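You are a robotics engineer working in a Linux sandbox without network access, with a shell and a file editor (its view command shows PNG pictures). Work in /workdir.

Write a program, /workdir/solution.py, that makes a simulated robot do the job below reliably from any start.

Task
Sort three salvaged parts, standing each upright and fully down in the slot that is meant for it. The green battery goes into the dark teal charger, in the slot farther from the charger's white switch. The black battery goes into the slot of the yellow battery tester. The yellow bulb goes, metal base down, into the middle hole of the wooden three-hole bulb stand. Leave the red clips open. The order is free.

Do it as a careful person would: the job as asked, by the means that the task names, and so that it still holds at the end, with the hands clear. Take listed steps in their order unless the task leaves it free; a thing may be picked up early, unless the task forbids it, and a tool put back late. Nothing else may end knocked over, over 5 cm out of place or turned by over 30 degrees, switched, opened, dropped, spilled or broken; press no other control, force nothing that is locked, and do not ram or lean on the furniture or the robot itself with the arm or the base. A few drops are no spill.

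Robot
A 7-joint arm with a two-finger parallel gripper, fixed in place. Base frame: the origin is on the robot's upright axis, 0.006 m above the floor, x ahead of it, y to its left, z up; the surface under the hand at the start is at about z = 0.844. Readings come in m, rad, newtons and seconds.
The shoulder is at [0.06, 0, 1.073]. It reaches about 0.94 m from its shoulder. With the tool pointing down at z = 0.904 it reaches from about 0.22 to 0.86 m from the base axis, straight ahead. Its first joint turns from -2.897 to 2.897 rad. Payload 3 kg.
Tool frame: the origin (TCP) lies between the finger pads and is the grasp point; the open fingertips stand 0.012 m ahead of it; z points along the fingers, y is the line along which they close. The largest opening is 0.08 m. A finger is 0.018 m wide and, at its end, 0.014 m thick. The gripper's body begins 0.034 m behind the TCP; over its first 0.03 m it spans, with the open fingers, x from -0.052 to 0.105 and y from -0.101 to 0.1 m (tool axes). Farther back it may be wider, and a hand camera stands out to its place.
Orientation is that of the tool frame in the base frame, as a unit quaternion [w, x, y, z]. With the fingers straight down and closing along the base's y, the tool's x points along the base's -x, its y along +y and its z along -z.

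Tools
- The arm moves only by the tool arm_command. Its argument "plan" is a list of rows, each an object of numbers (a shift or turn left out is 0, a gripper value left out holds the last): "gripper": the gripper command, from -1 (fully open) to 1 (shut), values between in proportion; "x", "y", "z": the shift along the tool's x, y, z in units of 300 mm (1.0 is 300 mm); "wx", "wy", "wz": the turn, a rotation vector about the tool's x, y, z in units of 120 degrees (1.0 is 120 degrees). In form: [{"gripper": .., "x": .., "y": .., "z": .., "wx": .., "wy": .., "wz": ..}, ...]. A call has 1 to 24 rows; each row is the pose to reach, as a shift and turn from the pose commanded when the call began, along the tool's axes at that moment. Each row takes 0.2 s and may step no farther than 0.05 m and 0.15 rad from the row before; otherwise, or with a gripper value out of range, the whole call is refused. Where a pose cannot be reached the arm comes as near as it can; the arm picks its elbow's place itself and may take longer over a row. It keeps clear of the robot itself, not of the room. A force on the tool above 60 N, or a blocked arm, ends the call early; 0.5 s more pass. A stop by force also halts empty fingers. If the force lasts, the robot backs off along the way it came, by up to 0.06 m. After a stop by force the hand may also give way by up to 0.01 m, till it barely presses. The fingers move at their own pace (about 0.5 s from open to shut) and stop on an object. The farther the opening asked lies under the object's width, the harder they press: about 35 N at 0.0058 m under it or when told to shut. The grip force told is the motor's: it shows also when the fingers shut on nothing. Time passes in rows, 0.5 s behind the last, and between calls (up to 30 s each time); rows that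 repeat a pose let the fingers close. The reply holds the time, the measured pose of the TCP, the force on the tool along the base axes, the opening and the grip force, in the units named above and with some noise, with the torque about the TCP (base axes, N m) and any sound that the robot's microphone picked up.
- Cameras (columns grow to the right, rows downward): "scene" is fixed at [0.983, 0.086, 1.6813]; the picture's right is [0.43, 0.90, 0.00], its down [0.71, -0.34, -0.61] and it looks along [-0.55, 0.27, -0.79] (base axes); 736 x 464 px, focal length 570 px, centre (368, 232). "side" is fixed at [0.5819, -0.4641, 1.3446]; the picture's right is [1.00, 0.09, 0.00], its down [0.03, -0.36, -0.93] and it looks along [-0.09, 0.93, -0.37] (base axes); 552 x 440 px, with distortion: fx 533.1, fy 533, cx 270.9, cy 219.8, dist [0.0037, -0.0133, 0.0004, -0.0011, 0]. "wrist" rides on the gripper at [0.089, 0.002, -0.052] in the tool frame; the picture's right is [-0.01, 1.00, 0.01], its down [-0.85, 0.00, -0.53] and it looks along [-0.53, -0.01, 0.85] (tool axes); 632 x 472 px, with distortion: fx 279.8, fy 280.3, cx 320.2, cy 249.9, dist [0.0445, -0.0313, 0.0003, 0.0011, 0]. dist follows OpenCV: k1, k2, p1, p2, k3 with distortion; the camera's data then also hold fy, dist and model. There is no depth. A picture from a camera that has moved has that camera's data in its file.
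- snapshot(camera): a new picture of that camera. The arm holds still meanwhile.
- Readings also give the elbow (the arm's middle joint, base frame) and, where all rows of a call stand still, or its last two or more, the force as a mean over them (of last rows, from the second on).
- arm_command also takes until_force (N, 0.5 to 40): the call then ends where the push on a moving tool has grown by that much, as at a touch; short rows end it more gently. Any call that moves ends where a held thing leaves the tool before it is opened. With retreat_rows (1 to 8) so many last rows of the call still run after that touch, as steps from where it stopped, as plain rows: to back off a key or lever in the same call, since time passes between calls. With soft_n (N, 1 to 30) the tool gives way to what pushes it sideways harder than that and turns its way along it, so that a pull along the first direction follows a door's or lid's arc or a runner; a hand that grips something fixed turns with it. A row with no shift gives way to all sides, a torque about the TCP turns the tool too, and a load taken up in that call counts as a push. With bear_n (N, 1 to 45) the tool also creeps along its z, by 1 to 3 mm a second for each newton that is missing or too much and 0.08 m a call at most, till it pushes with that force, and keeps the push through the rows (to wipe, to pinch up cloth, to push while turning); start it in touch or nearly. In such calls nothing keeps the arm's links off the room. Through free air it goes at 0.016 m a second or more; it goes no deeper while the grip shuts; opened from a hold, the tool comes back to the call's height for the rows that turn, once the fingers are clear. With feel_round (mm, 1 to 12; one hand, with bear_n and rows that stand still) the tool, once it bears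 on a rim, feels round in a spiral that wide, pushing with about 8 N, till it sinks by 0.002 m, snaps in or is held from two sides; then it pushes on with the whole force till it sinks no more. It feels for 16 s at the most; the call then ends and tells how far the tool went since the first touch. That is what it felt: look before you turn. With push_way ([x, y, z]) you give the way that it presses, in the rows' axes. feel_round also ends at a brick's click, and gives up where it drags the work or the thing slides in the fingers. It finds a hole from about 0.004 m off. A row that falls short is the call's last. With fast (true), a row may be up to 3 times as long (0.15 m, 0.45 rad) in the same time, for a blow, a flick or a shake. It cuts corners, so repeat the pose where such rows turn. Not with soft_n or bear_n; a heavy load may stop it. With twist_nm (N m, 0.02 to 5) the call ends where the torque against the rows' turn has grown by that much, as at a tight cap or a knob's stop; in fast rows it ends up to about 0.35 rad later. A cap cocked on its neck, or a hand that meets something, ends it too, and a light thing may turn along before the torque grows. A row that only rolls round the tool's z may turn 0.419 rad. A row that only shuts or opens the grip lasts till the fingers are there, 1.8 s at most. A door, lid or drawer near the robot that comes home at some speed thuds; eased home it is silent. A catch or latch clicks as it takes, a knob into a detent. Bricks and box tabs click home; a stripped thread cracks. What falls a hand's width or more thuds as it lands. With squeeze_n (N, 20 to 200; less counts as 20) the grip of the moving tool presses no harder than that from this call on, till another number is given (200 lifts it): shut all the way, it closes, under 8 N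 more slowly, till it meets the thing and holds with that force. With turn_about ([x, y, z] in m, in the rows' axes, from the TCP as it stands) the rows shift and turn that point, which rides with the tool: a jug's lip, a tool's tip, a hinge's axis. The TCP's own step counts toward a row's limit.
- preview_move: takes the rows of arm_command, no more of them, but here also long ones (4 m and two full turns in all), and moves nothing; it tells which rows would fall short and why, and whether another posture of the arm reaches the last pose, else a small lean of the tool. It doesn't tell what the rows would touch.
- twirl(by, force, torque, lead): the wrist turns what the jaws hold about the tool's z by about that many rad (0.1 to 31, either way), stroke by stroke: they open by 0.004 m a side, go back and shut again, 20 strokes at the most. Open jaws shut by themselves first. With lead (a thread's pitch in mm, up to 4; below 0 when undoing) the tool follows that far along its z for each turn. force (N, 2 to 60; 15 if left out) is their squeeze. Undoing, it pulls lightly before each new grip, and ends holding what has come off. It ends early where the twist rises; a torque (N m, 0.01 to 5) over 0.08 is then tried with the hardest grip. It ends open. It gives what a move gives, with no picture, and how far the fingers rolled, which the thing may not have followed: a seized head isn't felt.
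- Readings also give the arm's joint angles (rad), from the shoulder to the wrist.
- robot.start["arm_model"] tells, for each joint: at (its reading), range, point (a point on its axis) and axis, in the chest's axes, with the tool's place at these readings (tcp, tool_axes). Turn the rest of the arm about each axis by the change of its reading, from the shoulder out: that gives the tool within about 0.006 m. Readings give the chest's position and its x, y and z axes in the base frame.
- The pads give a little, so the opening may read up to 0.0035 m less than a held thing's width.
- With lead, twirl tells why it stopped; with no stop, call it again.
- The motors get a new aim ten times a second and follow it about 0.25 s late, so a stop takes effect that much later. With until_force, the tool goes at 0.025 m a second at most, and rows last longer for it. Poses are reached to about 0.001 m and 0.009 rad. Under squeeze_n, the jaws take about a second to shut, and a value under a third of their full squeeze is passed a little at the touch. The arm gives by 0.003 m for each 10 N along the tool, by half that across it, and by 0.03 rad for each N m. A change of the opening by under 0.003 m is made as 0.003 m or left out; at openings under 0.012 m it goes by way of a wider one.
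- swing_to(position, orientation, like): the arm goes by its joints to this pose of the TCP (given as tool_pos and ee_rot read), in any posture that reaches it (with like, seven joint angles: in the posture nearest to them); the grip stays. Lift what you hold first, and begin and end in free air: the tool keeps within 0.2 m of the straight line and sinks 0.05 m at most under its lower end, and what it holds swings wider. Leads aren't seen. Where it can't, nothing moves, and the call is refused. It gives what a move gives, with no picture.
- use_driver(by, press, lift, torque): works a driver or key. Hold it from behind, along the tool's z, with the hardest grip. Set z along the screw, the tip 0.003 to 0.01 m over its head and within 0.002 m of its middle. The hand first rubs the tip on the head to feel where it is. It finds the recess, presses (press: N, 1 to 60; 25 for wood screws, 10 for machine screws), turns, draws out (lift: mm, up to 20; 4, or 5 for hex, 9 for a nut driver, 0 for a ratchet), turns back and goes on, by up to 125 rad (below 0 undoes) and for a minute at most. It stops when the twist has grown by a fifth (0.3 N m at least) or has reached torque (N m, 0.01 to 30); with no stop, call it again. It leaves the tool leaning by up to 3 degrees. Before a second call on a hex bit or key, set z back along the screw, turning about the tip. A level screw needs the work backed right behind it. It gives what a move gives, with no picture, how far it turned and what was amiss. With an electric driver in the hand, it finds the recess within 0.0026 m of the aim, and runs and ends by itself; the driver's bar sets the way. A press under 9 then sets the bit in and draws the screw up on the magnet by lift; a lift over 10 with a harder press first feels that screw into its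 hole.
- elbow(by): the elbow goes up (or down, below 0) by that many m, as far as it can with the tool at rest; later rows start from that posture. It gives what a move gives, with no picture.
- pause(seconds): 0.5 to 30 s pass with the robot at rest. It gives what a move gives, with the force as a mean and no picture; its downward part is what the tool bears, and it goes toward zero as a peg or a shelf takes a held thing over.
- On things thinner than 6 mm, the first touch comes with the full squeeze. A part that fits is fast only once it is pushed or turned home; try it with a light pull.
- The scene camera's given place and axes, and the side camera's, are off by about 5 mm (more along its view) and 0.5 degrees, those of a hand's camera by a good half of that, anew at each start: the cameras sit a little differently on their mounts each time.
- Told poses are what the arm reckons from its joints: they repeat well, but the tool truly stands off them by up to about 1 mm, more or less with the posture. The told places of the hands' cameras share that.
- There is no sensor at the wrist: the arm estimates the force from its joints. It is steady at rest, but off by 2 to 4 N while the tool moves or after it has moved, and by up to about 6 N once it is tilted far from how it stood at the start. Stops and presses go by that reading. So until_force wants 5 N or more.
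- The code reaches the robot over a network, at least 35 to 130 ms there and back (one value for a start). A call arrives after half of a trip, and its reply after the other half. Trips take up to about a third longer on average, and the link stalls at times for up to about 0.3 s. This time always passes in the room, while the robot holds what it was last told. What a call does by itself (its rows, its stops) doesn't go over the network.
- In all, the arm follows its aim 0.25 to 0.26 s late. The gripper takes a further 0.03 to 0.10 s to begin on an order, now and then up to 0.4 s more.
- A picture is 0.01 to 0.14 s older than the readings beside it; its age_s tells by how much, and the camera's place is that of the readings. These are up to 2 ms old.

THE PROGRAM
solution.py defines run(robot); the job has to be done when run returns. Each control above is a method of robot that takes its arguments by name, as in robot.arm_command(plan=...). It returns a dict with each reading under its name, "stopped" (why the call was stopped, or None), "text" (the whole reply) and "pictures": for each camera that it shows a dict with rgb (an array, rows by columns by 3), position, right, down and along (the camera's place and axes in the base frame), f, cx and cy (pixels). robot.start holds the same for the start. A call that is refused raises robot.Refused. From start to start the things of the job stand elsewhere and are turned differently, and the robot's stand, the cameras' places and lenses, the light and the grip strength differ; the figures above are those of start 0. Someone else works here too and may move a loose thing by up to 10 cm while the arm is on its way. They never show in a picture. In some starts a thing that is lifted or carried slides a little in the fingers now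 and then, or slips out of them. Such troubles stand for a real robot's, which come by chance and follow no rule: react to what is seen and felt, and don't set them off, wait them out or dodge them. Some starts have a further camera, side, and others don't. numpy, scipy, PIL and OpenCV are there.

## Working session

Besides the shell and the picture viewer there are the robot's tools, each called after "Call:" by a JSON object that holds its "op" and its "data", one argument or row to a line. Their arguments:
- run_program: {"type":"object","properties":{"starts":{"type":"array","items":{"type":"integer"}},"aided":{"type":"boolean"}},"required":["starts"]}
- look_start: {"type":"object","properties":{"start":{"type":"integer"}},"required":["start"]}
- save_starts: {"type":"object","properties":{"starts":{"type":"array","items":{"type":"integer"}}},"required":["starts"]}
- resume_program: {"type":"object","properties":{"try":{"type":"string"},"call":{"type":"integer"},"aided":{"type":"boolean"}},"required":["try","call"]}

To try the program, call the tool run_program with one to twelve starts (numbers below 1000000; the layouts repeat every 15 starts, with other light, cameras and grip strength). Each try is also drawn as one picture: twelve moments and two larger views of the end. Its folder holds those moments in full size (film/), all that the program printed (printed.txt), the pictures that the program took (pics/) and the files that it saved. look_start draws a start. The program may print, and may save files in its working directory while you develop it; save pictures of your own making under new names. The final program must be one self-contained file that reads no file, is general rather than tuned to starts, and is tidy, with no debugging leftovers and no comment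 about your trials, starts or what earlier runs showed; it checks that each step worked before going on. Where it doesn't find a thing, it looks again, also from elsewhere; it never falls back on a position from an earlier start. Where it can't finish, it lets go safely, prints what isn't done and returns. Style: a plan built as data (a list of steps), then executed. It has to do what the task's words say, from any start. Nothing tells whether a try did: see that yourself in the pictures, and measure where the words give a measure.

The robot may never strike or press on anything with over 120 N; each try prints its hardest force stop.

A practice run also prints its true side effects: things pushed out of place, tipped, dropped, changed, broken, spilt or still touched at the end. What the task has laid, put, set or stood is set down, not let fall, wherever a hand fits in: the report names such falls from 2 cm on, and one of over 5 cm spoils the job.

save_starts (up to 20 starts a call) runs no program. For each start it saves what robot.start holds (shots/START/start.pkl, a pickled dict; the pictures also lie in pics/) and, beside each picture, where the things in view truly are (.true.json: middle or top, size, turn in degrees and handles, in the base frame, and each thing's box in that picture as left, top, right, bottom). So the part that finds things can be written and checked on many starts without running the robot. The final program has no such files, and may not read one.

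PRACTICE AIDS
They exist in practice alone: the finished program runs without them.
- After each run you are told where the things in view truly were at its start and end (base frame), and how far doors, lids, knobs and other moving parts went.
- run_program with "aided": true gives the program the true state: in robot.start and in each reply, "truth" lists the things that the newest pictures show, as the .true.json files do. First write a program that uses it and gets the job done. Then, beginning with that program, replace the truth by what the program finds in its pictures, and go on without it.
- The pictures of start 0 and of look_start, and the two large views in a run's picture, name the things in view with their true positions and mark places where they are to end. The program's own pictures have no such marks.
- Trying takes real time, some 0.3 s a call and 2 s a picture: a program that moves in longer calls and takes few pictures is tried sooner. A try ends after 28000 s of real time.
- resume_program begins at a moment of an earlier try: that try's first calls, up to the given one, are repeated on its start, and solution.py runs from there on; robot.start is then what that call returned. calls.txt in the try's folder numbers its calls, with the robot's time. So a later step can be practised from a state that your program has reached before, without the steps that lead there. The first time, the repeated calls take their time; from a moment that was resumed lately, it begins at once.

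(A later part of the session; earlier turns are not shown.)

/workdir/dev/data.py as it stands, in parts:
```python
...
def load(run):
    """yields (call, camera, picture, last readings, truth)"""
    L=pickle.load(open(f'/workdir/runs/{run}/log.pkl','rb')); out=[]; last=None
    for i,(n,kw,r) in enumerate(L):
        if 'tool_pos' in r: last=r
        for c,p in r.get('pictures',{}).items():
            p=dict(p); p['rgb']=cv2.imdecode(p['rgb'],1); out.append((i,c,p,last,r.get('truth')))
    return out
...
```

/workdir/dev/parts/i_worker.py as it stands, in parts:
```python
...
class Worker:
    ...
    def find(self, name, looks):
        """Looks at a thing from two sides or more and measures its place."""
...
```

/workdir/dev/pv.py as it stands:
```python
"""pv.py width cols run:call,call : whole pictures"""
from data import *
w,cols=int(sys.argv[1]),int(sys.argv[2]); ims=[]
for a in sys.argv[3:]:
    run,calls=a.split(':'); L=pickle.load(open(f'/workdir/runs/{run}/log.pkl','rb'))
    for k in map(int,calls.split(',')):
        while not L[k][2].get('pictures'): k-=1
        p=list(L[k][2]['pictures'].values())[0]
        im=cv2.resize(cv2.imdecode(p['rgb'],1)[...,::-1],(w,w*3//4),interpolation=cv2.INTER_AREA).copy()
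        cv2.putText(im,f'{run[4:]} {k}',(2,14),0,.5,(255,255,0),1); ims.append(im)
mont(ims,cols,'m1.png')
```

```bash
cd /workdir/dev; cat > /tmp/q.py <<'E'
import pickle,sys,numpy as np
L=pickle.load(open('/workdir/runs/026_start116/log.pkl','rb'))
for i in list(range(44,66))+[len(L)-1]:
    n,kw,r=L[i]
    print(i,n[:5],r.get('tool_pos'),r.get('gripper_width'),r.get('wrist_force'),[(x['name'][:12],x.get('centre') or x.get('top'),x.get('tilt')) for x in r.get('truth',[]) if 'bulb' in x['name'] and ('left' not in x['name'] and 'right' not in x['name'])])
print(L[54][2]['text'])
E
python3 /tmp/q.py | cut -c1-330; python3 pv.py 640 2 026_start116:52,026_start116:55,026_start116:65,026_start116:70
```

```text
44 arm_c [0.8377, -0.1895, 0.9598] 0.08 [-1.6, -1.8, -0.5] [('light bulb', [0.84, -0.188, 0.935], 0), ('middle bulb ', [0.609, -0.085, 0.853], None), ('bulb tester', [0.831, -0.218, 0.875], 0), ('bulb tester ', [0.969, -0.165, 0.877], None), ('bulb tester ', [1.008, -0.134, 1.002], 90), ('light bulb', [0.632, -0.147, 0.907], 0),
45 snaps None None None [('light bulb', [0.84, -0.188, 0.935], 0), ('middle bulb ', [0.609, -0.085, 0.853], None), ('bulb tester', [0.831, -0.218, 0.875], 0), ('bulb tester ', [0.969, -0.165, 0.877], None), ('bulb tester ', [1.008, -0.134, 1.002], 90), ('light bulb', [0.632, -0.147, 0.907], 0), ('bulb stand', [0.609, -0.085, 0.8
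46 arm_c [0.8379, -0.189, 0.96] 0.0605 [-1.4, -2.4, -0.7] [('light bulb', [0.839, -0.189, 0.935], 1), ('middle bulb ', [0.609, -0.085, 0.853], None), ('bulb tester', [0.831, -0.218, 0.875], 0), ('bulb tester ', [0.969, -0.165, 0.877], None), ('bulb tester ', [1.008, -0.134, 1.002], 90), ('light bulb', [0.632, -0.147, 0.907], 0),
47 arm_c [0.8376, -0.1897, 0.9925] 0.0605 [0.5, -0.9, -2.3] [('light bulb', [0.839, -0.189, 0.967], 1), ('middle bulb ', [0.609, -0.085, 0.853], None), ('bulb tester', [0.831, -0.218, 0.875], 0), ('bulb tester ', [1.008, -0.134, 1.002], 90), ('bulb tester ', [0.969, -0.165, 0.877], None), ('light bulb', [0.632, -0.147, 0.907], 0
48 snaps None None None [('light bulb', [0.839, -0.189, 0.967], 1), ('middle bulb ', [0.609, -0.085, 0.853], None), ('bulb tester', [0.831, -0.218, 0.875], 0), ('bulb tester ', [1.008, -0.134, 1.002], 90), ('bulb tester ', [0.969, -0.165, 0.877], None), ('light bulb', [0.632, -0.147, 0.907], 0)]
49 arm_c [0.8142, -0.1881, 1.0363] 0.0605 [2.4, -2.1, -1.8] [('light bulb', [0.817, -0.189, 1.01], 4), ('middle bulb ', [0.609, -0.085, 0.853], None), ('bulb tester', [0.831, -0.218, 0.875], 0), ('bulb tester ', [1.008, -0.134, 1.002], 90), ('light bulb', [0.632, -0.147, 0.907], 0), ('bulb tester ', [0.969, -0.165, 0.877], None)
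50 swing [0.7194, -0.1374, 1.0571] 0.0598 [0.4, 0.5, -1.0] [('light bulb', [0.723, -0.137, 1.031], 3), ('middle bulb ', [0.609, -0.085, 0.853], None), ('light bulb', [0.632, -0.147, 0.907], 0), ('light bulb', [0.586, -0.023, 0.907], 0), ('bulb tester', [0.831, -0.218, 0.875], 0), ('bulb stand', [0.609, -0.085, 0.859], 0), ('bulb
51 swing [0.6064, -0.0869, 1.0522] 0.0598 [2.9, -0.2, -3.1] [('light bulb', [0.61, -0.086, 1.026], 4), ('middle bulb ', [0.609, -0.085, 0.853], None), ('light bulb', [0.632, -0.147, 0.907], 0), ('light bulb', [0.586, -0.023, 0.907], 0), ('bulb stand', [0.609, -0.085, 0.859], 0), ('bulb tester', [0.831, -0.218, 0.875], 0)]
52 snaps None None None [('light bulb', [0.61, -0.086, 1.026], 4), ('middle bulb ', [0.609, -0.085, 0.853], None), ('light bulb', [0.632, -0.147, 0.907], 0), ('light bulb', [0.586, -0.023, 0.907], 0), ('bulb stand', [0.609, -0.085, 0.859], 0), ('bulb tester', [0.831, -0.218, 0.875], 0)]
53 arm_c [0.6067, -0.0866, 0.9698] 0.0598 [1.9, -1.1, -0.3] [('light bulb', [0.608, -0.086, 0.943], 0), ('middle bulb ', [0.609, -0.085, 0.853], None), ('light bulb', [0.632, -0.147, 0.907], 0), ('light bulb', [0.586, -0.023, 0.907], 0), ('bulb stand', [0.609, -0.085, 0.859], 0), ('bulb tester', [0.831, -0.218, 0.875], 0)]
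54 arm_c [0.6065, -0.0874, 0.9348] 0.0589 [-0.1, 0.1, 0.7] [('light bulb', [0.611, -0.086, 0.907], 6), ('middle bulb ', [0.614, -0.085, 0.853], None), ('light bulb', [0.591, -0.023, 0.907], 0), ('light bulb', [0.636, -0.147, 0.907], 0), ('bulb stand', [0.614, -0.085, 0.859], 0), ('bulb tester', [0.831, -0.218, 0.875], 0)]
55 snaps None None None [('light bulb', [0.611, -0.086, 0.907], 6), ('middle bulb ', [0.614, -0.085, 0.853], None), ('light bulb', [0.591, -0.023, 0.907], 0), ('light bulb', [0.636, -0.147, 0.907], 0), ('bulb stand', [0.614, -0.085, 0.859], 0), ('bulb tester', [0.831, -0.218, 0.875], 0)]
56 arm_c [0.606, -0.0874, 0.9348] 0.0589 [0.7, 0.1, 5.6] [('light bulb', [0.611, -0.086, 0.907], 6), ('middle bulb ', [0.614, -0.085, 0.853], None), ('light bulb', [0.591, -0.023, 0.907], 0), ('light bulb', [0.636, -0.147, 0.907], 0), ('bulb stand', [0.614, -0.085, 0.859], 0), ('bulb tester', [0.831, -0.218, 0.875], 0)]
57 arm_c [0.6064, -0.0864, 0.9347] 0.0589 [0.6, -0.1, -0.5] [('light bulb', [0.611, -0.085, 0.907], 6), ('middle bulb ', [0.614, -0.085, 0.853], None), ('light bulb', [0.591, -0.023, 0.907], 0), ('light bulb', [0.636, -0.147, 0.907], 0), ('bulb stand', [0.614, -0.085, 0.859], 0), ('bulb tester', [0.831, -0.218, 0.875], 0)]
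58 snaps None None None [('light bulb', [0.611, -0.085, 0.907], 6), ('middle bulb ', [0.614, -0.085, 0.853], None), ('light bulb', [0.591, -0.023, 0.907], 0), ('light bulb', [0.636, -0.147, 0.907], 0), ('bulb stand', [0.614, -0.085, 0.859], 0), ('bulb tester', [0.831, -0.218, 0.875], 0)]
59 arm_c [0.6063, -0.0864, 0.9347] 0.0728 [0.6, 0.0, -0.6] [('light bulb', [0.602, -0.078, 0.905], 20), ('middle bulb ', [0.614, -0.085, 0.853], None), ('light bulb', [0.636, -0.147, 0.907], 0), ('light bulb', [0.588, -0.014, 0.906], 12), ('bulb stand', [0.614, -0.085, 0.859], 0), ('bulb tester', [0.831, -0.218, 0.875], 0)]
60 arm_c [0.5799, -0.1013, 0.998] 0.0728 [1.4, 0.6, -1.2] [('light bulb', [0.602, -0.078, 0.905], 20), ('middle bulb ', [0.614, -0.085, 0.853], None), ('light bulb', [0.636, -0.147, 0.907], 0), ('light bulb', [0.587, -0.009, 0.905], 22), ('bulb stand', [0.614, -0.085, 0.859], 0), ('bulb tester', [0.831, -0.218, 0.875], 0)]
61 swing [0.5637, -0.1002, 1.0103] 0.0728 [1.9, -0.8, 0.6] [('light bulb', [0.602, -0.078, 0.905], 20), ('middle bulb ', [0.614, -0.085, 0.853], None), ('light bulb', [0.636, -0.147, 0.907], 0), ('light bulb', [0.587, -0.009, 0.905], 22), ('bulb stand', [0.614, -0.085, 0.859], 0), ('bulb tester', [0.831, -0.218, 0.875], 0)]
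62 swing [0.5455, -0.101, 1.0218] 0.0728 [1.3, -1.7, -2.6] [('light bulb', [0.602, -0.078, 0.905], 20), ('middle bulb ', [0.614, -0.085, 0.853], None), ('light bulb', [0.636, -0.147, 0.907], 0), ('light bulb', [0.587, -0.009, 0.905], 22), ('bulb stand', [0.614, -0.085, 0.859], 0), ('bulb tester', [0.831, -0.218, 0.875], 0)]
63 swing [0.5262, -0.1028, 1.0323] 0.0728 [1.5, 0.8, -2.4] [('light bulb', [0.602, -0.078, 0.905], 20), ('middle bulb ', [0.614, -0.085, 0.853], None), ('light bulb', [0.587, -0.009, 0.905], 22), ('light bulb', [0.636, -0.147, 0.907], 0), ('bulb stand', [0.614, -0.085, 0.859], 0), ('bulb tester', [0.831, -0.218, 0.875], 0)]
64 swing [0.5052, -0.105, 1.0416] 0.0728 [1.0, 1.9, 0.4] [('light bulb', [0.602, -0.078, 0.905], 20), ('middle bulb ', [0.614, -0.085, 0.853], None), ('light bulb', [0.587, -0.009, 0.905], 22), ('light bulb', [0.636, -0.147, 0.907], 0), ('bulb stand', [0.614, -0.085, 0.859], 0), ('bulb tester', [0.831, -0.218, 0.875], 0)]
65 snaps None None None [('light bulb', [0.602, -0.078, 0.905], 20), ('middle bulb ', [0.614, -0.085, 0.853], None), ('light bulb', [0.587, -0.009, 0.905], 22), ('light bulb', [0.636, -0.147, 0.907], 0), ('bulb stand', [0.614, -0.085, 0.859], 0), ('bulb tester', [0.831, -0.218, 0.875], 0)]
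694 snaps None None None [('light bulb', [0.602, -0.078, 0.905], 20), ('middle bulb ', [0.614, -0.085, 0.853], None), ('light bulb', [0.587, -0.009, 0.905], 22), ('light bulb', [0.636, -0.147, 0.907], 0), ('bulb stand', [0.614, -0.085, 0.859], 0)]
time_s: 111.3
tool_pos: [0.6065, -0.0874, 0.9348]
ee_rot: [0.106, 0.508, 0.834, 0.187]
wrist_force: [-0.1, 0.1, 0.7]
moment: [-0.03, 0.04, -0.15]
gripper_width: 0.0589
gripper_force: 20.4
joint angles: [-0.195, 0.134, 0.042, 2.375, 0.752, 0.379, 0.269]
elbow: [0.1821, -0.0209, 1.3751]
joints allow a turn about the tool's z of: [1.745, -4.014]
chest position: [0.0, 0.0, 1.0729]
chest axes: [[1.0, 0.0, 0.0], [0.0, 1.0, 0.0], [0.0, 0.0, 1.0]]
stopped in row 12: the force on the tool changed by as much as was asked; the commanded pose now lies on the row's line, as far along as the tool gotTraceback (most recent call last):
  File "/workdir/dev/pv.py", line 5, in <module>
    run,calls=a.split(':'); L=pickle.load(open(f'/workdir/runs/{run}/log.pkl','rb'))
    ^^^^^^^^^
ValueError: too many values to unpack (expected 2)
```

View /workdir/dev/m1.png

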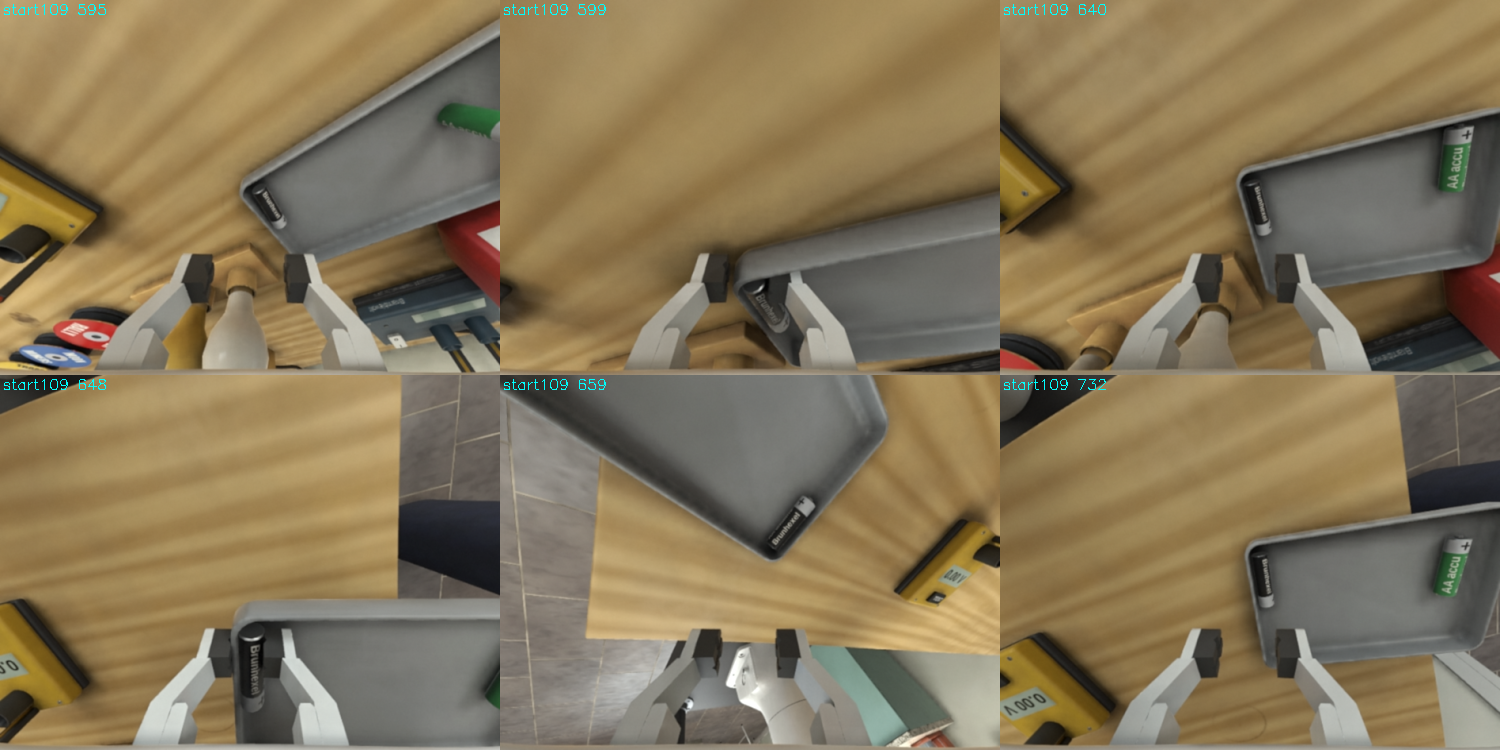

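```bash
cd /workdir/dev; cat pv.py; cat > /tmp/q.py <<'E'
import glob,re,pickle,os
for f in sorted(glob.glob('/workdir/runs/*/notes.txt')):
    t=open(f).read()
    i=t.find("STEP choose_grip ('yellow bulb'")
    if i<0: continue
    j=t.find("STEP clear_hand ('black",i)
    s=t[i:j if j>0 else None]
    g=re.findall(r'grip \[\s*\S+\s+(\S+)\s+(\S+?)\s*\] (\S+)',s)
    ih=re.findall(r'\[(\d+)\] in hand \[.*?\] (\[.*?\])',s)
    last={}
    for k,v in ih: last[k]=re.sub(r'\s+',' ',v)
    sh=re.findall(r'short (\S+) .*?TRUE OFFSET (\[.*?\]) tilt (\d+)',s)
    print(f.split('/')[-2],[x[0] +'/'+x[2] for x in g][:2],list(last.values())[:4],[(re.sub(r'\s+',' ',b),c) for a,b,c in sh][:2])
E
python3 /tmp/q.py | cut -c1-200 | tail -75
```

```text
"""pv.py width cols run:call,call : whole pictures"""
from data import *
w,cols=int(sys.argv[1]),int(sys.argv[2]); ims=[]
for a in sys.argv[3:]:
    run,calls=a.split(':'); L=pickle.load(open(f'/workdir/runs/{run}/log.pkl','rb'))
    for k in map(int,calls.split(',')):
        while not L[k][2].get('pictures'): k-=1
        p=list(L[k][2]['pictures'].values())[0]
        im=cv2.resize(cv2.imdecode(p['rgb'],1)[...,::-1],(w,w*3//4),interpolation=cv2.INTER_AREA).copy()
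        cv2.putText(im,f'{run[4:]} {k}',(2,14),0,.5,(255,255,0),1); ims.append(im)
mont(ims,cols,'m1.png')
009_start0 ['36./['] [] []
009_start9 ['36./['] [] []
010_start0 ['-31./0.55'] [] [('[ 0. -1. 53.]', '0')]
010_start5 ['-31./0.61'] [] [('[ 0. 0. 54.]', '2')]
010_start6 ['-28./0.68'] [] [('[ 0. 0. 54.]', '0')]
010_start9 ['-28./0.51'] [] [('[ 0. -1. 54.]', '0')]
011_start46 ['-31./0.63'] ['[-13. 1.]', '[-7. -1.]'] [('[-1. -1. 53.]', '1')]
011_start47 ['34./0.64'] ['[-15. -9.]', '[39. -6.]'] [('[ 0. -1. 54.]', '1')]
011_start48 ['-31./0.61'] ['[ 1. -1.]', '[-5. 2.]'] [('[ 0. 0. 54.]', '0')]
011_start49 ['-31./0.62'] ['[8. 1.]', '[-50. 6.]'] [('[ 0. 1. 54.]', '0')]
011_start52 ['-31./0.62'] ['[ 2. -0.]', '[-1. -1.]'] [('[-1. 0. 53.]', '0')]
011_start53 ['-34./0.63'] ['[-3. -0.]', '[-1. -1.]'] [('[-1. 0. 53.]', '0')]
012_start49 ['-31./0.62'] ['[1. 4.]', '[-25. 23.]', '[7. 2.]', '[-0. 15.]'] [('[-5. -1. 75.]', '11'), ('[-7. 0. 75.]', '16')]
012_start55 ['-31./0.76'] ['[18. -8.]', '[-1. 6.]'] [('[ 0. 0. 54.]', '0')]
012_start56 ['-28./0.75'] ['[13. -9.]', '[-83. 25.]'] [('[ 0. 0. 54.]', '0')]
012_start57 ['-31./0.77'] ['[-11. 1.]', '[-1. -2.]'] [('[ 1. 1. 54.]', '0')]
012_start58 ['37./0.63'] ['[-5. -1.]', '[6. 6.]'] [('[ 0. -1. 53.]', '0')]
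012_start59 ['-34./0.63'] ['[ 3. -1.]', '[-69. -6.]'] [('[ 0. -1. 54.]', '0')]
013_start2 ['-34./0.63'] ['[0.3 0.2]', '[-0. -0.1]'] [('[ 0. 0. 54.]', '3')]
013_start49 ['-31./0.62'] ['[-0.3 -0.2]', '[0.1 0.1]', '[ 5.8 -0.7]'] [('[-2. 0. 71.]', '5'), ('[ 0. -1. 54.]', '0')]
013_start56 ['-28./0.74'] ['[-0.1 0.1]', '[-0. -0.2]'] [('[-1. 1. 54.]', '0')]
019_start100 ['-31./0.77'] ['[-0.8 -0. ]', '[0. 0.1]'] [('[ 0. -1. 54.]', '0')]
019_start101 ['-28./0.73'] ['[-0.3 0.2]', '[ 0.1 -0. ]'] [('[ 1. 0. 54.]', '0')]
019_start102 ['-31./0.79'] ['[-0. -0.1]', '[ 0.2 -0.1]'] [('[-2. -1. 54.]', '0')]
019_start103 ['37./0.63'] ['[ 0.3 -0.3]', '[-3.3 -0.6]'] [('[-1. 0. 53.]', '0')]
019_start49 ['-31./0.62'] ['[ 0.1 -0.2]', '[0.2 0. ]'] [('[-1. -1. 54.]', '0')]
019_start60 ['-31./0.56'] ['[ 0.4 -0. ]', '[ 0.3 -0.3]'] [('[-1. -1. 53.]', '0')]
020_start104 ['-34./0.63'] ['[0.2 0.4]', '[0.3 0.7]'] [('[-1. -1. 54.]', '0')]
020_start105 ['-31./0.53'] ['[0.2 0.1]', '[-0.1 0.1]'] [('[ 0. 0. 53.]', '0')]
020_start106 ['-31./0.63'] ['[0.3 0.1]', '[0. 0.2]'] [('[-1. -1. 53.]', '0')]
021_start107 ['34./0.64'] ['[-1. 0.4]'] []
021_start108 ['-34./0.63'] ['[-0.7 -0.2]'] []
021_start109 ['-31./0.62'] ['[-0.2 -0.2]'] []
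021_start110 ['-31./0.62'] ['[ 1.2 -0.1]'] []
022_start107 ['34./0.63', '-34./0.63'] ['[-0.6 0.4]', '[ 0.1 -4.5]', '[-0.1 3.6]', '[ 2. -0.4]'] [('[237. 111. 82.]', '1'), ('[-1. -2. 70.]', '4')]
022_start108 ['-34./0.63', '-34./0.63'] ['[-1. -0.2]', '[4.9 4.8]', '[ 0.2 -1.5]', '[-0.3 1.8]'] [('[-177. 316. 14.]', '81'), ('[ 232. -111. 82.]', '0')]
022_start109 ['-31./0.62', '-31./0.63'] ['[ 0.3 -0. ]', '[0. 0.9]', '[-1.5 -1.9]', '[-0.1 -7.2]'] [('[-258. 247. 13.]', '76'), ('[ 239. -101. 107.]', '11')]
024_start107 ['34./0.63'] ['[-0.3 -0.5]', '[-0.1 0. ]'] [('[-1. -1. 54.]', '0')]
024_start109 ['-31./0.62'] ['[-0.1 -0.4]', '[2.3 0.3]'] [('[-1. -1. 54.]', '0')]
024_start110 ['-31./0.62'] ['[ 1. -0.3]', '[-0. 0.1]'] [('[ 0. 0. 54.]', '0')]
024_start111 ['-28./0.66'] ['[-0. 0.2]', '[ 0.1 -0. ]'] [('[ 0. 1. 54.]', '0')]
024_start112 ['34./0.63'] ['[ 0.7 -0. ]', '[-0.4 0.4]'] [('[ 0. 1. 53.]', '0')]
024_start113 ['-34./0.63'] ['[ 0.7 -0.3]', '[-0.6 0.4]'] [('[ 0. -2. 54.]', '0')]
024_start114 ['-28./0.52'] ['[0.1 0.1]', '[ 0. -0.]'] [('[ 0. 0. 54.]', '1')]
024_start115 ['-31./0.77'] ['[0.1 0.2]', '[-0.2 -0.1]'] [('[-1. -2. 54.]', '0')]
026_start111 ['-28./0.65'] ['[0.3 0.3]', '[-0.1 -0.1]'] [('[ 0. 0. 54.]', '0')]
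026_start113 ['-34./0.63'] ['[ 0.5 -0.1]', '[-0.4 0.4]'] [('[ 0. -1. 54.]', '1')]
026_start116 ['-28./0.77'] ['[-0.5 0. ]', '[ 4. -1.]'] [('[-3. -1. 54.]', '6')]
026_start117 ['-31./0.79'] ['[ 0. -0.1]', '[0.2 0.1]'] [('[ 0. -1. 54.]', '0')]
026_start118 ['37./0.63'] ['[0.1 0. ]', '[-0.1 0.1]'] [('[ 0. 0. 53.]', '0')]
026_start47 ['34./0.64'] ['[0.7 0.6]', '[-2.9 1.2]'] [('[ 0. 0. 54.]', '0')]
```

```bash
cd /workdir/dev; python3 pv.py 632 2 026_start116:52,55,65,70
```

```text
(no output)
```

View /workdir/dev/m1.png

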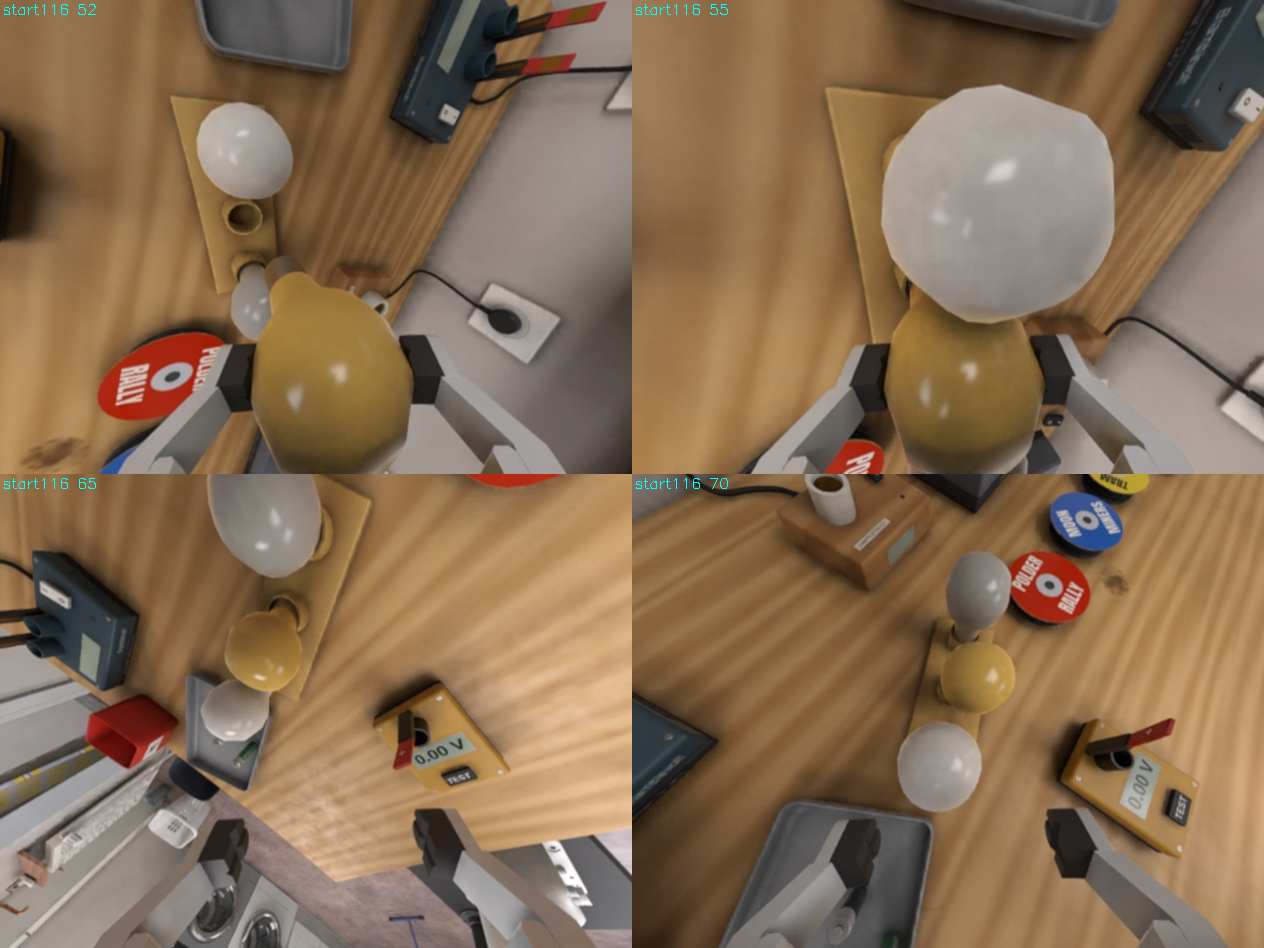

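```bash
cd /workdir/dev; cat parts/c_view.py parts/d_edges.py; sed -n 190,250p parts/f_find.py
```

```text
# ---------------------------------------------------------------- cameras

class View:
    """One picture with its camera; a wrist picture also knows the hand's state and its load."""

    def __init__(self, picture, tool=None, opening=None, load=NO_SPHERES):
        self.rgb = np.ascontiguousarray(picture["rgb"], dtype=np.uint8)
        self.smooth = cv2.GaussianBlur(self.rgb.astype(np.float32), (0, 0), 0.6)
        self.grain = np.percentile(np.linalg.norm(np.gradient(self.smooth[::4], axis=1), axis=2), 30)
        self.size = np.array(self.rgb.shape[1::-1])
        self.focal = np.array([picture["f"], picture.get("fy", picture["f"])])
        self.centre = np.array([picture["cx"], picture["cy"]]) - 0.5
        self.dist = np.array(picture.get("dist", np.zeros(5)), float)
        axes = np.column_stack([picture["right"], picture["down"], picture["along"]])
        self.told = self.camera = Pose(np.array(picture["position"], float), axes)
        self.tool, self.opening, self.load = tool, opening, load

    def correct(self, mount):
        """Applies a shift and a turn, both in the camera's axes, to its told place."""
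        self.camera = Pose(self.told.p + self.told.R @ mount[:3], self.told.R @ turn(mount[3:]))

    def project(self, points):
        """Pixels of points in the base frame; far off the picture where they cannot be seen."""
        local = (points - self.camera.p) @ self.camera.R
        depth = np.maximum(local[..., 2], 1e-6)
        x, y = local[..., 0] / depth, local[..., 1] / depth
        k1, k2, p1, p2, k3 = self.dist
        r2 = np.minimum(x * x + y * y, 9.0)
        radial = 1 + r2 * (k1 + r2 * (k2 + r2 * k3))
        bent = np.stack([x * radial + 2 * p1 * x * y + p2 * (r2 + 2 * x * x),
                         y * radial + 2 * p2 * x * y + p1 * (r2 + 2 * y * y)], axis=-1)
        sane = (r2 < 4.0) & (1 + r2 * (3 * k1 + r2 * (5 * k2 + r2 * 7 * k3)) > 0.6)
        return np.where(sane[..., None], bent * self.focal + self.centre, -1e3)

    def colours(self, pixels):
        """The picture's colours at a table of pixels."""
        return cv2.remap(self.smooth, pixels.astype(np.float32), None, cv2.INTER_CUBIC, borderMode=cv2.BORDER_REPLICATE)

    def shows(self, pixels, border=3):
        return np.all((pixels >= border) & (pixels <= self.size - 1 - border), axis=-1)


# ---------------------------------------------------------------- fitting shapes to edges
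# An edge sample is a row: point (3), direction along the edge (3), direction outward (3),
# and the change of colour to expect on the way out (3; zero where it is unknown).

ANY = np.zeros(3)
LIGHTER = unit(np.ones(3))
DARKER = -LIGHTER


def samples(points, along, outward, change):
    return np.hstack(np.broadcast_arrays(points, along, outward, change))


def straight_edge(a, b, outward, change, count):
    return samples(np.linspace(a, b, count + 2)[1:-1], unit(np.subtract(b, a)), np.array(outward, float), change)


def rectangle_edges(left, right, front, back, height, change, gap=0.004):
    corners = np.array([(left, front, height), (right, front, height), (right, back, height), (left, back, height)])
    return np.vstack([straight_edge(a, b, unit(np.cross(b - a, UP)), change, round(np.linalg.norm(b - a) / gap) - 1)
                      for a, b in zip(corners, np.roll(corners, -1, axis=0))])


def ring_edges(centre, radius, change, count=32):
    angles = np.arange(count) * 2 * np.pi / count
    outward = np.column_stack([np.cos(angles), np.sin(angles), np.zeros(count)])
    return samples(centre + radius * outward, np.cross(UP, outward), outward, change)


def facing(edges, eye, slope=0.0):
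    """Tells which samples of a ring lie where a wall of that slope faces the eye."""
    return np.sum((eye - edges[:, :3]) * (edges[:, 6:9] - slope * UP), axis=1) > 0


def outline_edges(heights, radii, slopes, eye, change=ANY):
    """The outline, as the eye sees it, of a body turned about the z axis."""
    heights, radii, slopes = np.broadcast_arrays(heights, radii, slopes)
    cosine = (radii + slopes * (eye[2] - heights)) / max(np.hypot(*eye[:2]), 1e-6)
    seen = np.abs(cosine) < 1
    half = np.arccos(cosine[seen])
    angles = bearing(eye) + np.r_[half, -half]
    heights, radii, slopes = (np.tile(v[seen], 2)[:, None] for v in (heights, radii, slopes))
    radial = np.column_stack([np.cos(angles), np.sin(angles), np.zeros(len(angles))])
    points, outward = radii * radial + heights * UP, unit(radial - slopes * UP)
    return samples(points, unit(np.cross(outward, eye - points)), outward, change)


def lathe_edges(profile, eye, gap=0.003):
    """The outline of a body whose profile (height, radius) is made of straight pieces."""
    edges, slope_below = [], 1e6
    for low, high in zip(profile, profile[1:]):
        slope = (high[1] - low[1]) / (high[0] - low[0])
        flank = np.linspace(low, high, round(apart(low, high) / gap) + 1)[1:-1]
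        ring = ring_edges(low[0] * UP, low[1], ANY, round(2 * np.pi * low[1] / gap))
        edges += [outline_edges(*flank.T, slope, eye), ring[facing(ring, eye, slope) != facing(ring, eye, slope_below)]]
        slope_below = slope
    edges = np.vstack(edges)
    on_ray = edges[:, :3] + np.linspace(-0.07, 0.07, 16)[:, None, None] * unit(eye - edges[:, :3])
    inside = np.hypot(on_ray[..., 0], on_ray[..., 1]) < np.interp(on_ray[..., 2], *profile.T, left=0, right=0) - 0.0002
    return edges[~inside.any(axis=0)]


def behind_spheres(eye, points, spheres):
    rays = points - eye
    reach = np.clip((spheres[:, :3] - eye) @ rays.T / np.sum(rays ** 2, axis=1), 0, 1)
    miss = np.linalg.norm(eye + reach[..., None] * rays - spheres[:, None, :3], axis=2)
    return np.any(miss < spheres[:, 3:], axis=0)


def behind_hand(eye, points, tool, opening):
    """Tells which points the hand's body or fingers hide from the eye."""
    origin, rays = (eye - tool.p) @ tool.R, (points - eye) @ tool.R + 1e-12
    hidden = np.zeros(points.shape[:-1], bool)
    for box in np.delete(hand_boxes(opening), [3, 4], axis=0):
        a, b = (box[0] - 0.001 - origin) / rays, (box[1] + 0.001 - origin) / rays
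        enter, leave = np.minimum(a, b).max(axis=-1), np.maximum(a, b).min(axis=-1)
        hidden |= (enter < leave) & (enter > 0) & (enter < 1)
    return hidden


class Fit:
    """A shape whose pose is fitted to the edges in some views.

    slack holds how far the pose may be off, in three shifts and three turns along the shape's
    own axes. The pose of a shape that rides with the hand is in the tool frame."""

    def __init__(self, edges, pose, slack, views, screens=NO_SPHERES, rides=False, weight=1.0):
        self.edges, self.guess, self.views, self.screens = edges, pose, views, screens
        self.slack, self.rides, self.weight = np.array(slack, float), rides, weight
        self.free = self.slack > 0
        self.pose, self.amounts, self.sights = pose, np.zeros(self.free.sum()), []

    def move(self, amounts):
        self.amounts, change = amounts, np.zeros(6)
        change[self.free] = amounts * self.slack[self.free]
        self.pose = Pose(self.guess.p + self.guess.R @ change[:3], self.guess.R @ turn(change[3:]))

    def pose_in(self, view):
        return compose(view.tool, self.pose) if self.rides else self.pose

    def expected(self, view):
        """The visible samples, their pixels and their outward directions in the picture."""
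        pose, eye = self.pose_in(view), view.camera.p
        edges = self.edges((eye - pose.p) @ pose.R, view)
        points = edges[:, :3] @ pose.R.T + pose.p
        seen = view.shows(view.project(points)) & ~behind_spheres(eye, points, self.screens)
        if not self.rides:
            seen &= ~behind_spheres(eye, points, view.load)
        if view.tool and self.free.any():
            seen &= ~behind_hand(eye, points, view.tool, view.opening)
        edges, points = edges[seen], points[seen]
        pixels = view.project(points)
        along, outward = (view.project(points + 1e-4 * edges[:, k:k + 3] @ pose.R.T) - pixels for k in (3, 6))
        normals = unit(along[:, ::-1] * [1, -1] + 1e-12)
        return edges, pixels, normals * np.where(np.sum(normals * outward, axis=1) < 0, -1, 1)[:, None]

    def search(self, reach):
        """Finds, in each view, the edge that belongs to each sample, within reach pixels."""
        self.sights = []
        offsets = np.arange(-reach - 3, reach + 3.01, 0.5)
        for view in self.views:
            edges, pixels, normals = self.expected(view)
            if len(edges) < 8:
                continue
            colours = view.colours(pixels[:, None] + offsets[:, None] * normals[:, None])
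            slope = 2 * ndimage.gaussian_filter1d(colours, 1.2, axis=1, order=1)
            change = edges[:, None, 9:]
            strength = np.where(change.any(axis=2), np.sum(slope * change, axis=2), np.linalg.norm(slope, axis=2))
            strength = np.maximum(strength, 0)
            rows = np.arange(len(edges))
            # The whole shape is slid to its best place first, so that samples agree on their edges.
            slides = np.array(list(itertools.product(np.arange(-reach, reach + 1), repeat=2)))
            slides = slides[np.linalg.norm(slides, axis=1) <= reach] @ normals.T
            scores = np.sqrt(strength)[rows, np.rint(2 * (slides - offsets[0])).astype(int)].sum(axis=1)
            away = offsets[1:-1] - slides[np.argmax(scores)][:, None]
            before, here, after = strength[:, :-2], strength[:, 1:-1], strength[:, 2:]
            merit = here * np.exp(-away ** 2 / 6) * ((here > before) & (here >= after) & (np.abs(away) < 3))
            best = np.argmax(merit, axis=1)
            before, here, after = before[rows, best], here[rows, best], after[rows, best]
            found = offsets[best + 1] + np.clip(0.25 * (after - before) / (2 * here - before - after + 1e-9), -0.5, 0.5)
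            trust = ramp(here - 2.2 * view.grain, 0.3, 5.3) * (merit[rows, best] > 0)
            self.sights.append((view, edges[:, :3], normals, np.sum(pixels * normals, axis=1) + found, trust))

    def misses(self):
        """For each view, how many pixels each sample lies off its edge, and the edge's trust."""
        for view, points, normals, found, trust in self.sights:
            pose = self.pose_in(view)
            yield np.sum(view.project(points @ pose.R.T + pose.p) * normals, axis=1) - found, trust

    def support(self):
        """The share of the samples that lie on an edge, in the view where it is least."""
        if len(self.sights) < len(self.views):
            return 0.0
        return min(np.mean((np.abs(miss) < 1.0) & (trust > 0.1)) for miss, trust in self.misses())


def adjust(fits, reaches=(5, 2, 0, 0), mount=None):
    """Fits shapes to their views; with a mount, the wrist camera's place is fitted along."""
    movers = fits + ([mount] if mount else [])
    ends = np.cumsum([len(mover.amounts) for mover in movers])

    def residuals(amounts):
        for mover, part in zip(movers, np.split(amounts, ends)):
            mover.move(part)
        return np.concatenate([amounts] + [
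            fit.weight * np.sign(miss) * np.sqrt(trust * np.log1p((miss / spread) ** 2))
            for fit in fits for miss, trust in fit.misses()])

    amounts = np.concatenate([mover.amounts for mover in movers])
    for reach in reaches:
        spread = 0.6 + 0.4 * reach
        for fit in fits:
            fit.search(reach)
        amounts = amounts + least_squares(lambda step: residuals(amounts + step), np.zeros(len(amounts)),
                                          xtol=1e-4, ftol=1e-4, max_nfev=15).x
        residuals(amounts)


class Mount:
    """How the wrist camera truly sits, against its told place."""

    SLACK = np.array([0.003, 0.003, 0.005, 0.005, 0.005, 0.005])

    def __init__(self):
        self.amounts, self.views = np.zeros(6), []

    def add(self, view):
        self.views.append(view)
        view.correct(self.amounts * self.SLACK)
        return view

    def move(self, amounts):
        self.amounts = amounts
        for view in self.views:
            view.correct(amounts * self.SLACK)


        depth = depth_of_colour(across)
        sleeve = np.minimum(depth[1:3].max(axis=0), depth[4:6].max(axis=0)) / 2 + depth[1:6].max(axis=0) / 2
        narrow = ramp(sleeve - np.maximum(depth[0], depth[6]), 0.05, 0.6).mean(axis=1)
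        ends, seen = tones_at(view, front + np.array([[-0.002], [0.001], [0.004], [BATTERY_FOOT - 0.007]]) * axis)
        paler = ramp(np.median(sleeve, axis=1)[:, None] - depth_of_colour(ends), 0.05, 0.6)
        silver = np.mean(greyness(ends[:, :3]) * paler[:, :3], axis=1)
        return narrow * likeness(across[1:6].mean(axis=(0, 2))) * silver * (0.6 + 0.4 * paler[:, 3]) * seen.all(axis=1)

    grid = level_grid(centre, reach, 0.003 if reach > 0.3 else 0.002, table + (0.011 if lying else 0.025))
    tone, shown = tones_at(view, grid)
    ridge = cv2.morphologyEx(depth_of_colour(tone).astype(np.float32), cv2.MORPH_TOPHAT, np.ones((11, 11)))
    middles = grid[ndimage.binary_dilation(shown & (likeness(tone) > 0.3) & (ridge > 0.25), iterations=2)]
    axes = [heading(angle) for angle in np.radians(np.arange(0, 360, 12))] if lying else [UP]
    spots = [spot for axis in axes for spot in best_spots(middles + 0.02 * axis, partial(score, axis), 0.009, least_turn(UP, axis), 16)]
    return list(with_outline("black battery", sorted(spots, key=lambda spot: -spot.score)[:30], view))


def tones_along(fit, low, high):
    """For each view, the tone of a part between two heights on its axis."""
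    axis, seen = fit.pose.R[:, 2], []
    for view in fit.views:
        side = unit(np.cross(axis, view.camera.p - fit.pose.p))
        front = fit.pose.p + 0.006 * np.cross(side, axis) + np.linspace(low, high, 9)[:, None] * axis
        seen.append(np.median(tones_at(view, front + np.linspace(-0.004, 0.004, 5)[:, None, None] * side)[0], axis=(0, 1)))
    return np.array(seen)


def has_colour(part, fit):
    """Tells a part from things of the same shape but of another colour, and a lying battery's cap from its foot."""
    if PARTS[part] is BULB:
        return tones_along(fit, -0.01, 0.01)[:, 2].min() > 0.4
    green = tones_along(fit, -0.036, -0.009)[:, 1].min() < -0.16
    lighter, redder, _ = np.mean(tones_along(fit, -0.003, 0.004) - tones_along(fit, -0.04, -0.033), axis=0)
    note("colour", part, tones_along(fit, -0.036, -0.009).min(0), round(lighter, 2), round(redder, 2))
    return green == (part == "green battery") and (upright(fit.pose) or (redder if green else lighter) > 0)


# edges, body and spot tell what a thing is like; middle is where to look at, from that distance.
Thing = namedtuple("Thing", "edges body spot middle distance")
THINGS = {
    "charger": Thing(charger_edges, CHARGER_BODY, partial(spot_top, CHARGER_TOP, CHARGER_HEIGHT), (0.03, -0.02, 0.01), 0.2),
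    "tester": Thing(tester_edges, TESTER_BODY, partial(spot_top, TESTER_TOP, TESTER_HEIGHT), (0, -0.025, 0.01), 0.19),
    "bulb stand": Thing(stand_edges, STAND_BODY, spot_stand, (0, 0, 0.02), 0.25),
    "red box": Thing(None, RED_BOX_BODY, partial(spot_top, RED_BOX_TOP, RED_BOX_HEIGHT), (0, 0, 0), 0.25),
    "tray": Thing(tray_edges, NO_SPHERES, partial(spot_top, TRAY_TOP, TRAY_HEIGHT), (0, 0, 0), 0.22),
    "green battery": Thing(battery_edges, BATTERY_BODY, partial(spot_battery, True), (0, 0, -0.01), 0.17),
    "black battery": Thing(battery_edges, BATTERY_BODY, partial(spot_battery, False), (0, 0, -0.01), 0.17),
    "yellow bulb": Thing(bulb_edges, BULB_BODY, spot_bulb, (0, 0, 0), 0.19),
}

# A grip round a lying part: where along and beside its axis, the hand's yaw against that axis, how far the closing
# fingers have to turn the part, the hand's pitch, and its opening.
LowGrip = namedtuple("LowGrip", "along aside yaw skew pitch opening")
# How a part is handled. sunk: how near its seat it must be to have passed the rim; waist: the height on its axis by which it is held; in_hand: that point in the tool frame;
# play: how loosely it sits there; slips: how it may have slid along its axis and turned about its x and y;
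# stand_offs: shifts from the slot at which the camera sees both; grips: the hand's pitch, its roll and its yaw
# against the holder's back, in degrees; fetching and turning: grips by which it is moved and stood up when it lies.
Part = namedtuple("Part", "foot top width opening squeeze sunk waist in_hand play slips stand_offs grips fetching turning")
BATTERY = Part(BATTERY_FOOT, BATTERY_NUB, width=0.014, opening=0.036, squeeze=200, sunk=0.018, waist=-0.005, in_hand=(0.002, 0, 0),
               play=(0.001, 0.0003, 0.004, 0.003, 0.04, 0),
               slips=list(itertools.product((0, 0.012, 0.016, 0.008, 0.02, 0.004, 0.024, 0.028, -0.004), [0], (0, -0.06, 0.06))),
```

```bash
cd /workdir/dev; cat off.py; cat data.py | head -60; cat ed.py; cat build.sh; ls tests; cat tests/press.py
```

```text
"""off.py runs : true offset of the held part from the slot just before lowering, in the hand's level axes"""
import sys,glob,pickle,re,numpy as np
from scipy.spatial.transform import Rotation as Ro
np.set_printoptions(precision=2,suppress=True)
N={"charger": "left charger slot", "tester": "battery tester slot", "bulb stand": "middle bulb stand hole","green battery": "rechargeable battery", "black battery": "alkaline battery", "yellow bulb": "light bulb"}
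out={}
for run in sys.argv[1:]:
    L=pickle.load(open(run+'/log.pkl','rb'))
    for k,p,h in re.findall(r"\[(\d+)\] STEP insert \('(.*?)', '(.*?)'\)",open(run+'/notes.txt').read()):
        r=L[int(k)+1][2]
        if 'truth' not in r: continue
        t=np.array(r['tool_pos']); w,x,y,z=r['ee_rot']; R=Ro.from_quat([x,y,z,w]).as_matrix()
        g=lambda n:min((np.array(a.get('centre') or a['top']) for a in r['truth'] if a['name']==N[n]),key=lambda c:np.linalg.norm((c-t)[:2]),default=None)
        a,b=g(p),g(h)
        if a is None or b is None: continue
        ex=R[:,0]*[1,1,0]; ex/=np.linalg.norm(ex); ey=np.cross([0,0,-1],ex)
        out.setdefault(p,[]).append([(a-b)@ex*1e3,(a-b)@ey*1e3,R[2,1]])
for p,v in out.items():
    v=np.array(v); print(p,len(v),'mean',v.mean(0),'sd',v.std(0),'max',np.hypot(v[:,0],v[:,1]).max().round(1))
print(' '.join('(%.1f %.1f %.1f)'%tuple(x) for x in out['yellow bulb']))
import pickle, cv2, numpy as np, sys
from mont import mont
np.set_printoptions(precision=2,suppress=True,linewidth=200)
def code(*names):
    return '\n'.join(open('/workdir/dev/parts/%s.py'%n).read() for n in names)
def load(run):
    """yields (call, camera, picture, last readings, truth)"""
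    L=pickle.load(open(f'/workdir/runs/{run}/log.pkl','rb')); out=[]; last=None
    for i,(n,kw,r) in enumerate(L):
        if 'tool_pos' in r: last=r
        for c,p in r.get('pictures',{}).items():
            p=dict(p); p['rgb']=cv2.imdecode(p['rgb'],1); out.append((i,c,p,last,r.get('truth')))
    return out
def toolpose(r):
    from scipy.spatial.transform import Rotation
    w,x,y,z=r['ee_rot']; return np.array(r['tool_pos']),Rotation.from_quat([x,y,z,w]).as_matrix()
def overlay(f,k,size=440,n=None):
    v,pts,nrm,found,trust=f.sights[k]; P=f.pose_in(v); u=v.project(pts@P.R.T+P.p)
    c=((u.max(0)+u.min(0))/2).round(); n=n or int((np.ptp(u,axis=0).max()+30)//2*2); s=size/n
    im=cv2.resize(cv2.getRectSubPix(v.rgb,(n,n),tuple(c-.5))[...,::-1],(size,size),interpolation=cv2.INTER_CUBIC)
    miss=(u*nrm).sum(1)-found
    for a,m,t in zip(u,miss,trust):
        cv2.circle(im,tuple((((a-c+n/2+.5)*s-.5)*16).astype(int)),22,(0,255,0) if abs(m)<1 and t>.1 else (0,0,255),-1,cv2.LINE_AA,4)
    return im
def sub(f,*pairs):
    s=open(f'parts/{f}.py').read()
    for a,b in zip(pairs[::2],pairs[1::2]):
        assert a in s,(f,a); s=s.replace(a,b)
    open(f'parts/{f}.py','w').write(s)
def span(f,a,b,new):
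    s=open(f'parts/{f}.py').read(); i=s.index(a); j=s.index(b,i) if b else len(s); open(f'parts/{f}.py','w').write(s[:i]+new+s[j:])
cd /workdir/dev
if [ "$1" = final ]; then cat parts/[a-j]_*.py | grep -v '^ *note(' > ../solution.py; else cat parts/[a-j]_*.py parts/z_log.py $1 > ../solution.py; fi
python3 -c "import sys; sys.path.insert(0,'/workdir'); sys.dont_write_bytecode=True; import solution" && wc -l ../solution.py
corner.py
drop.py
press.py
topple.py

# practice only: pretends once that each part stands proud
_h, _done = Worker.height_over_seat, set()
def height_over_seat(self, part, holder):
    h = _h(self, part, holder)
    if part in _done: return h
    _done.add(part); return 0.004
Worker.height_over_seat = height_over_seat
```

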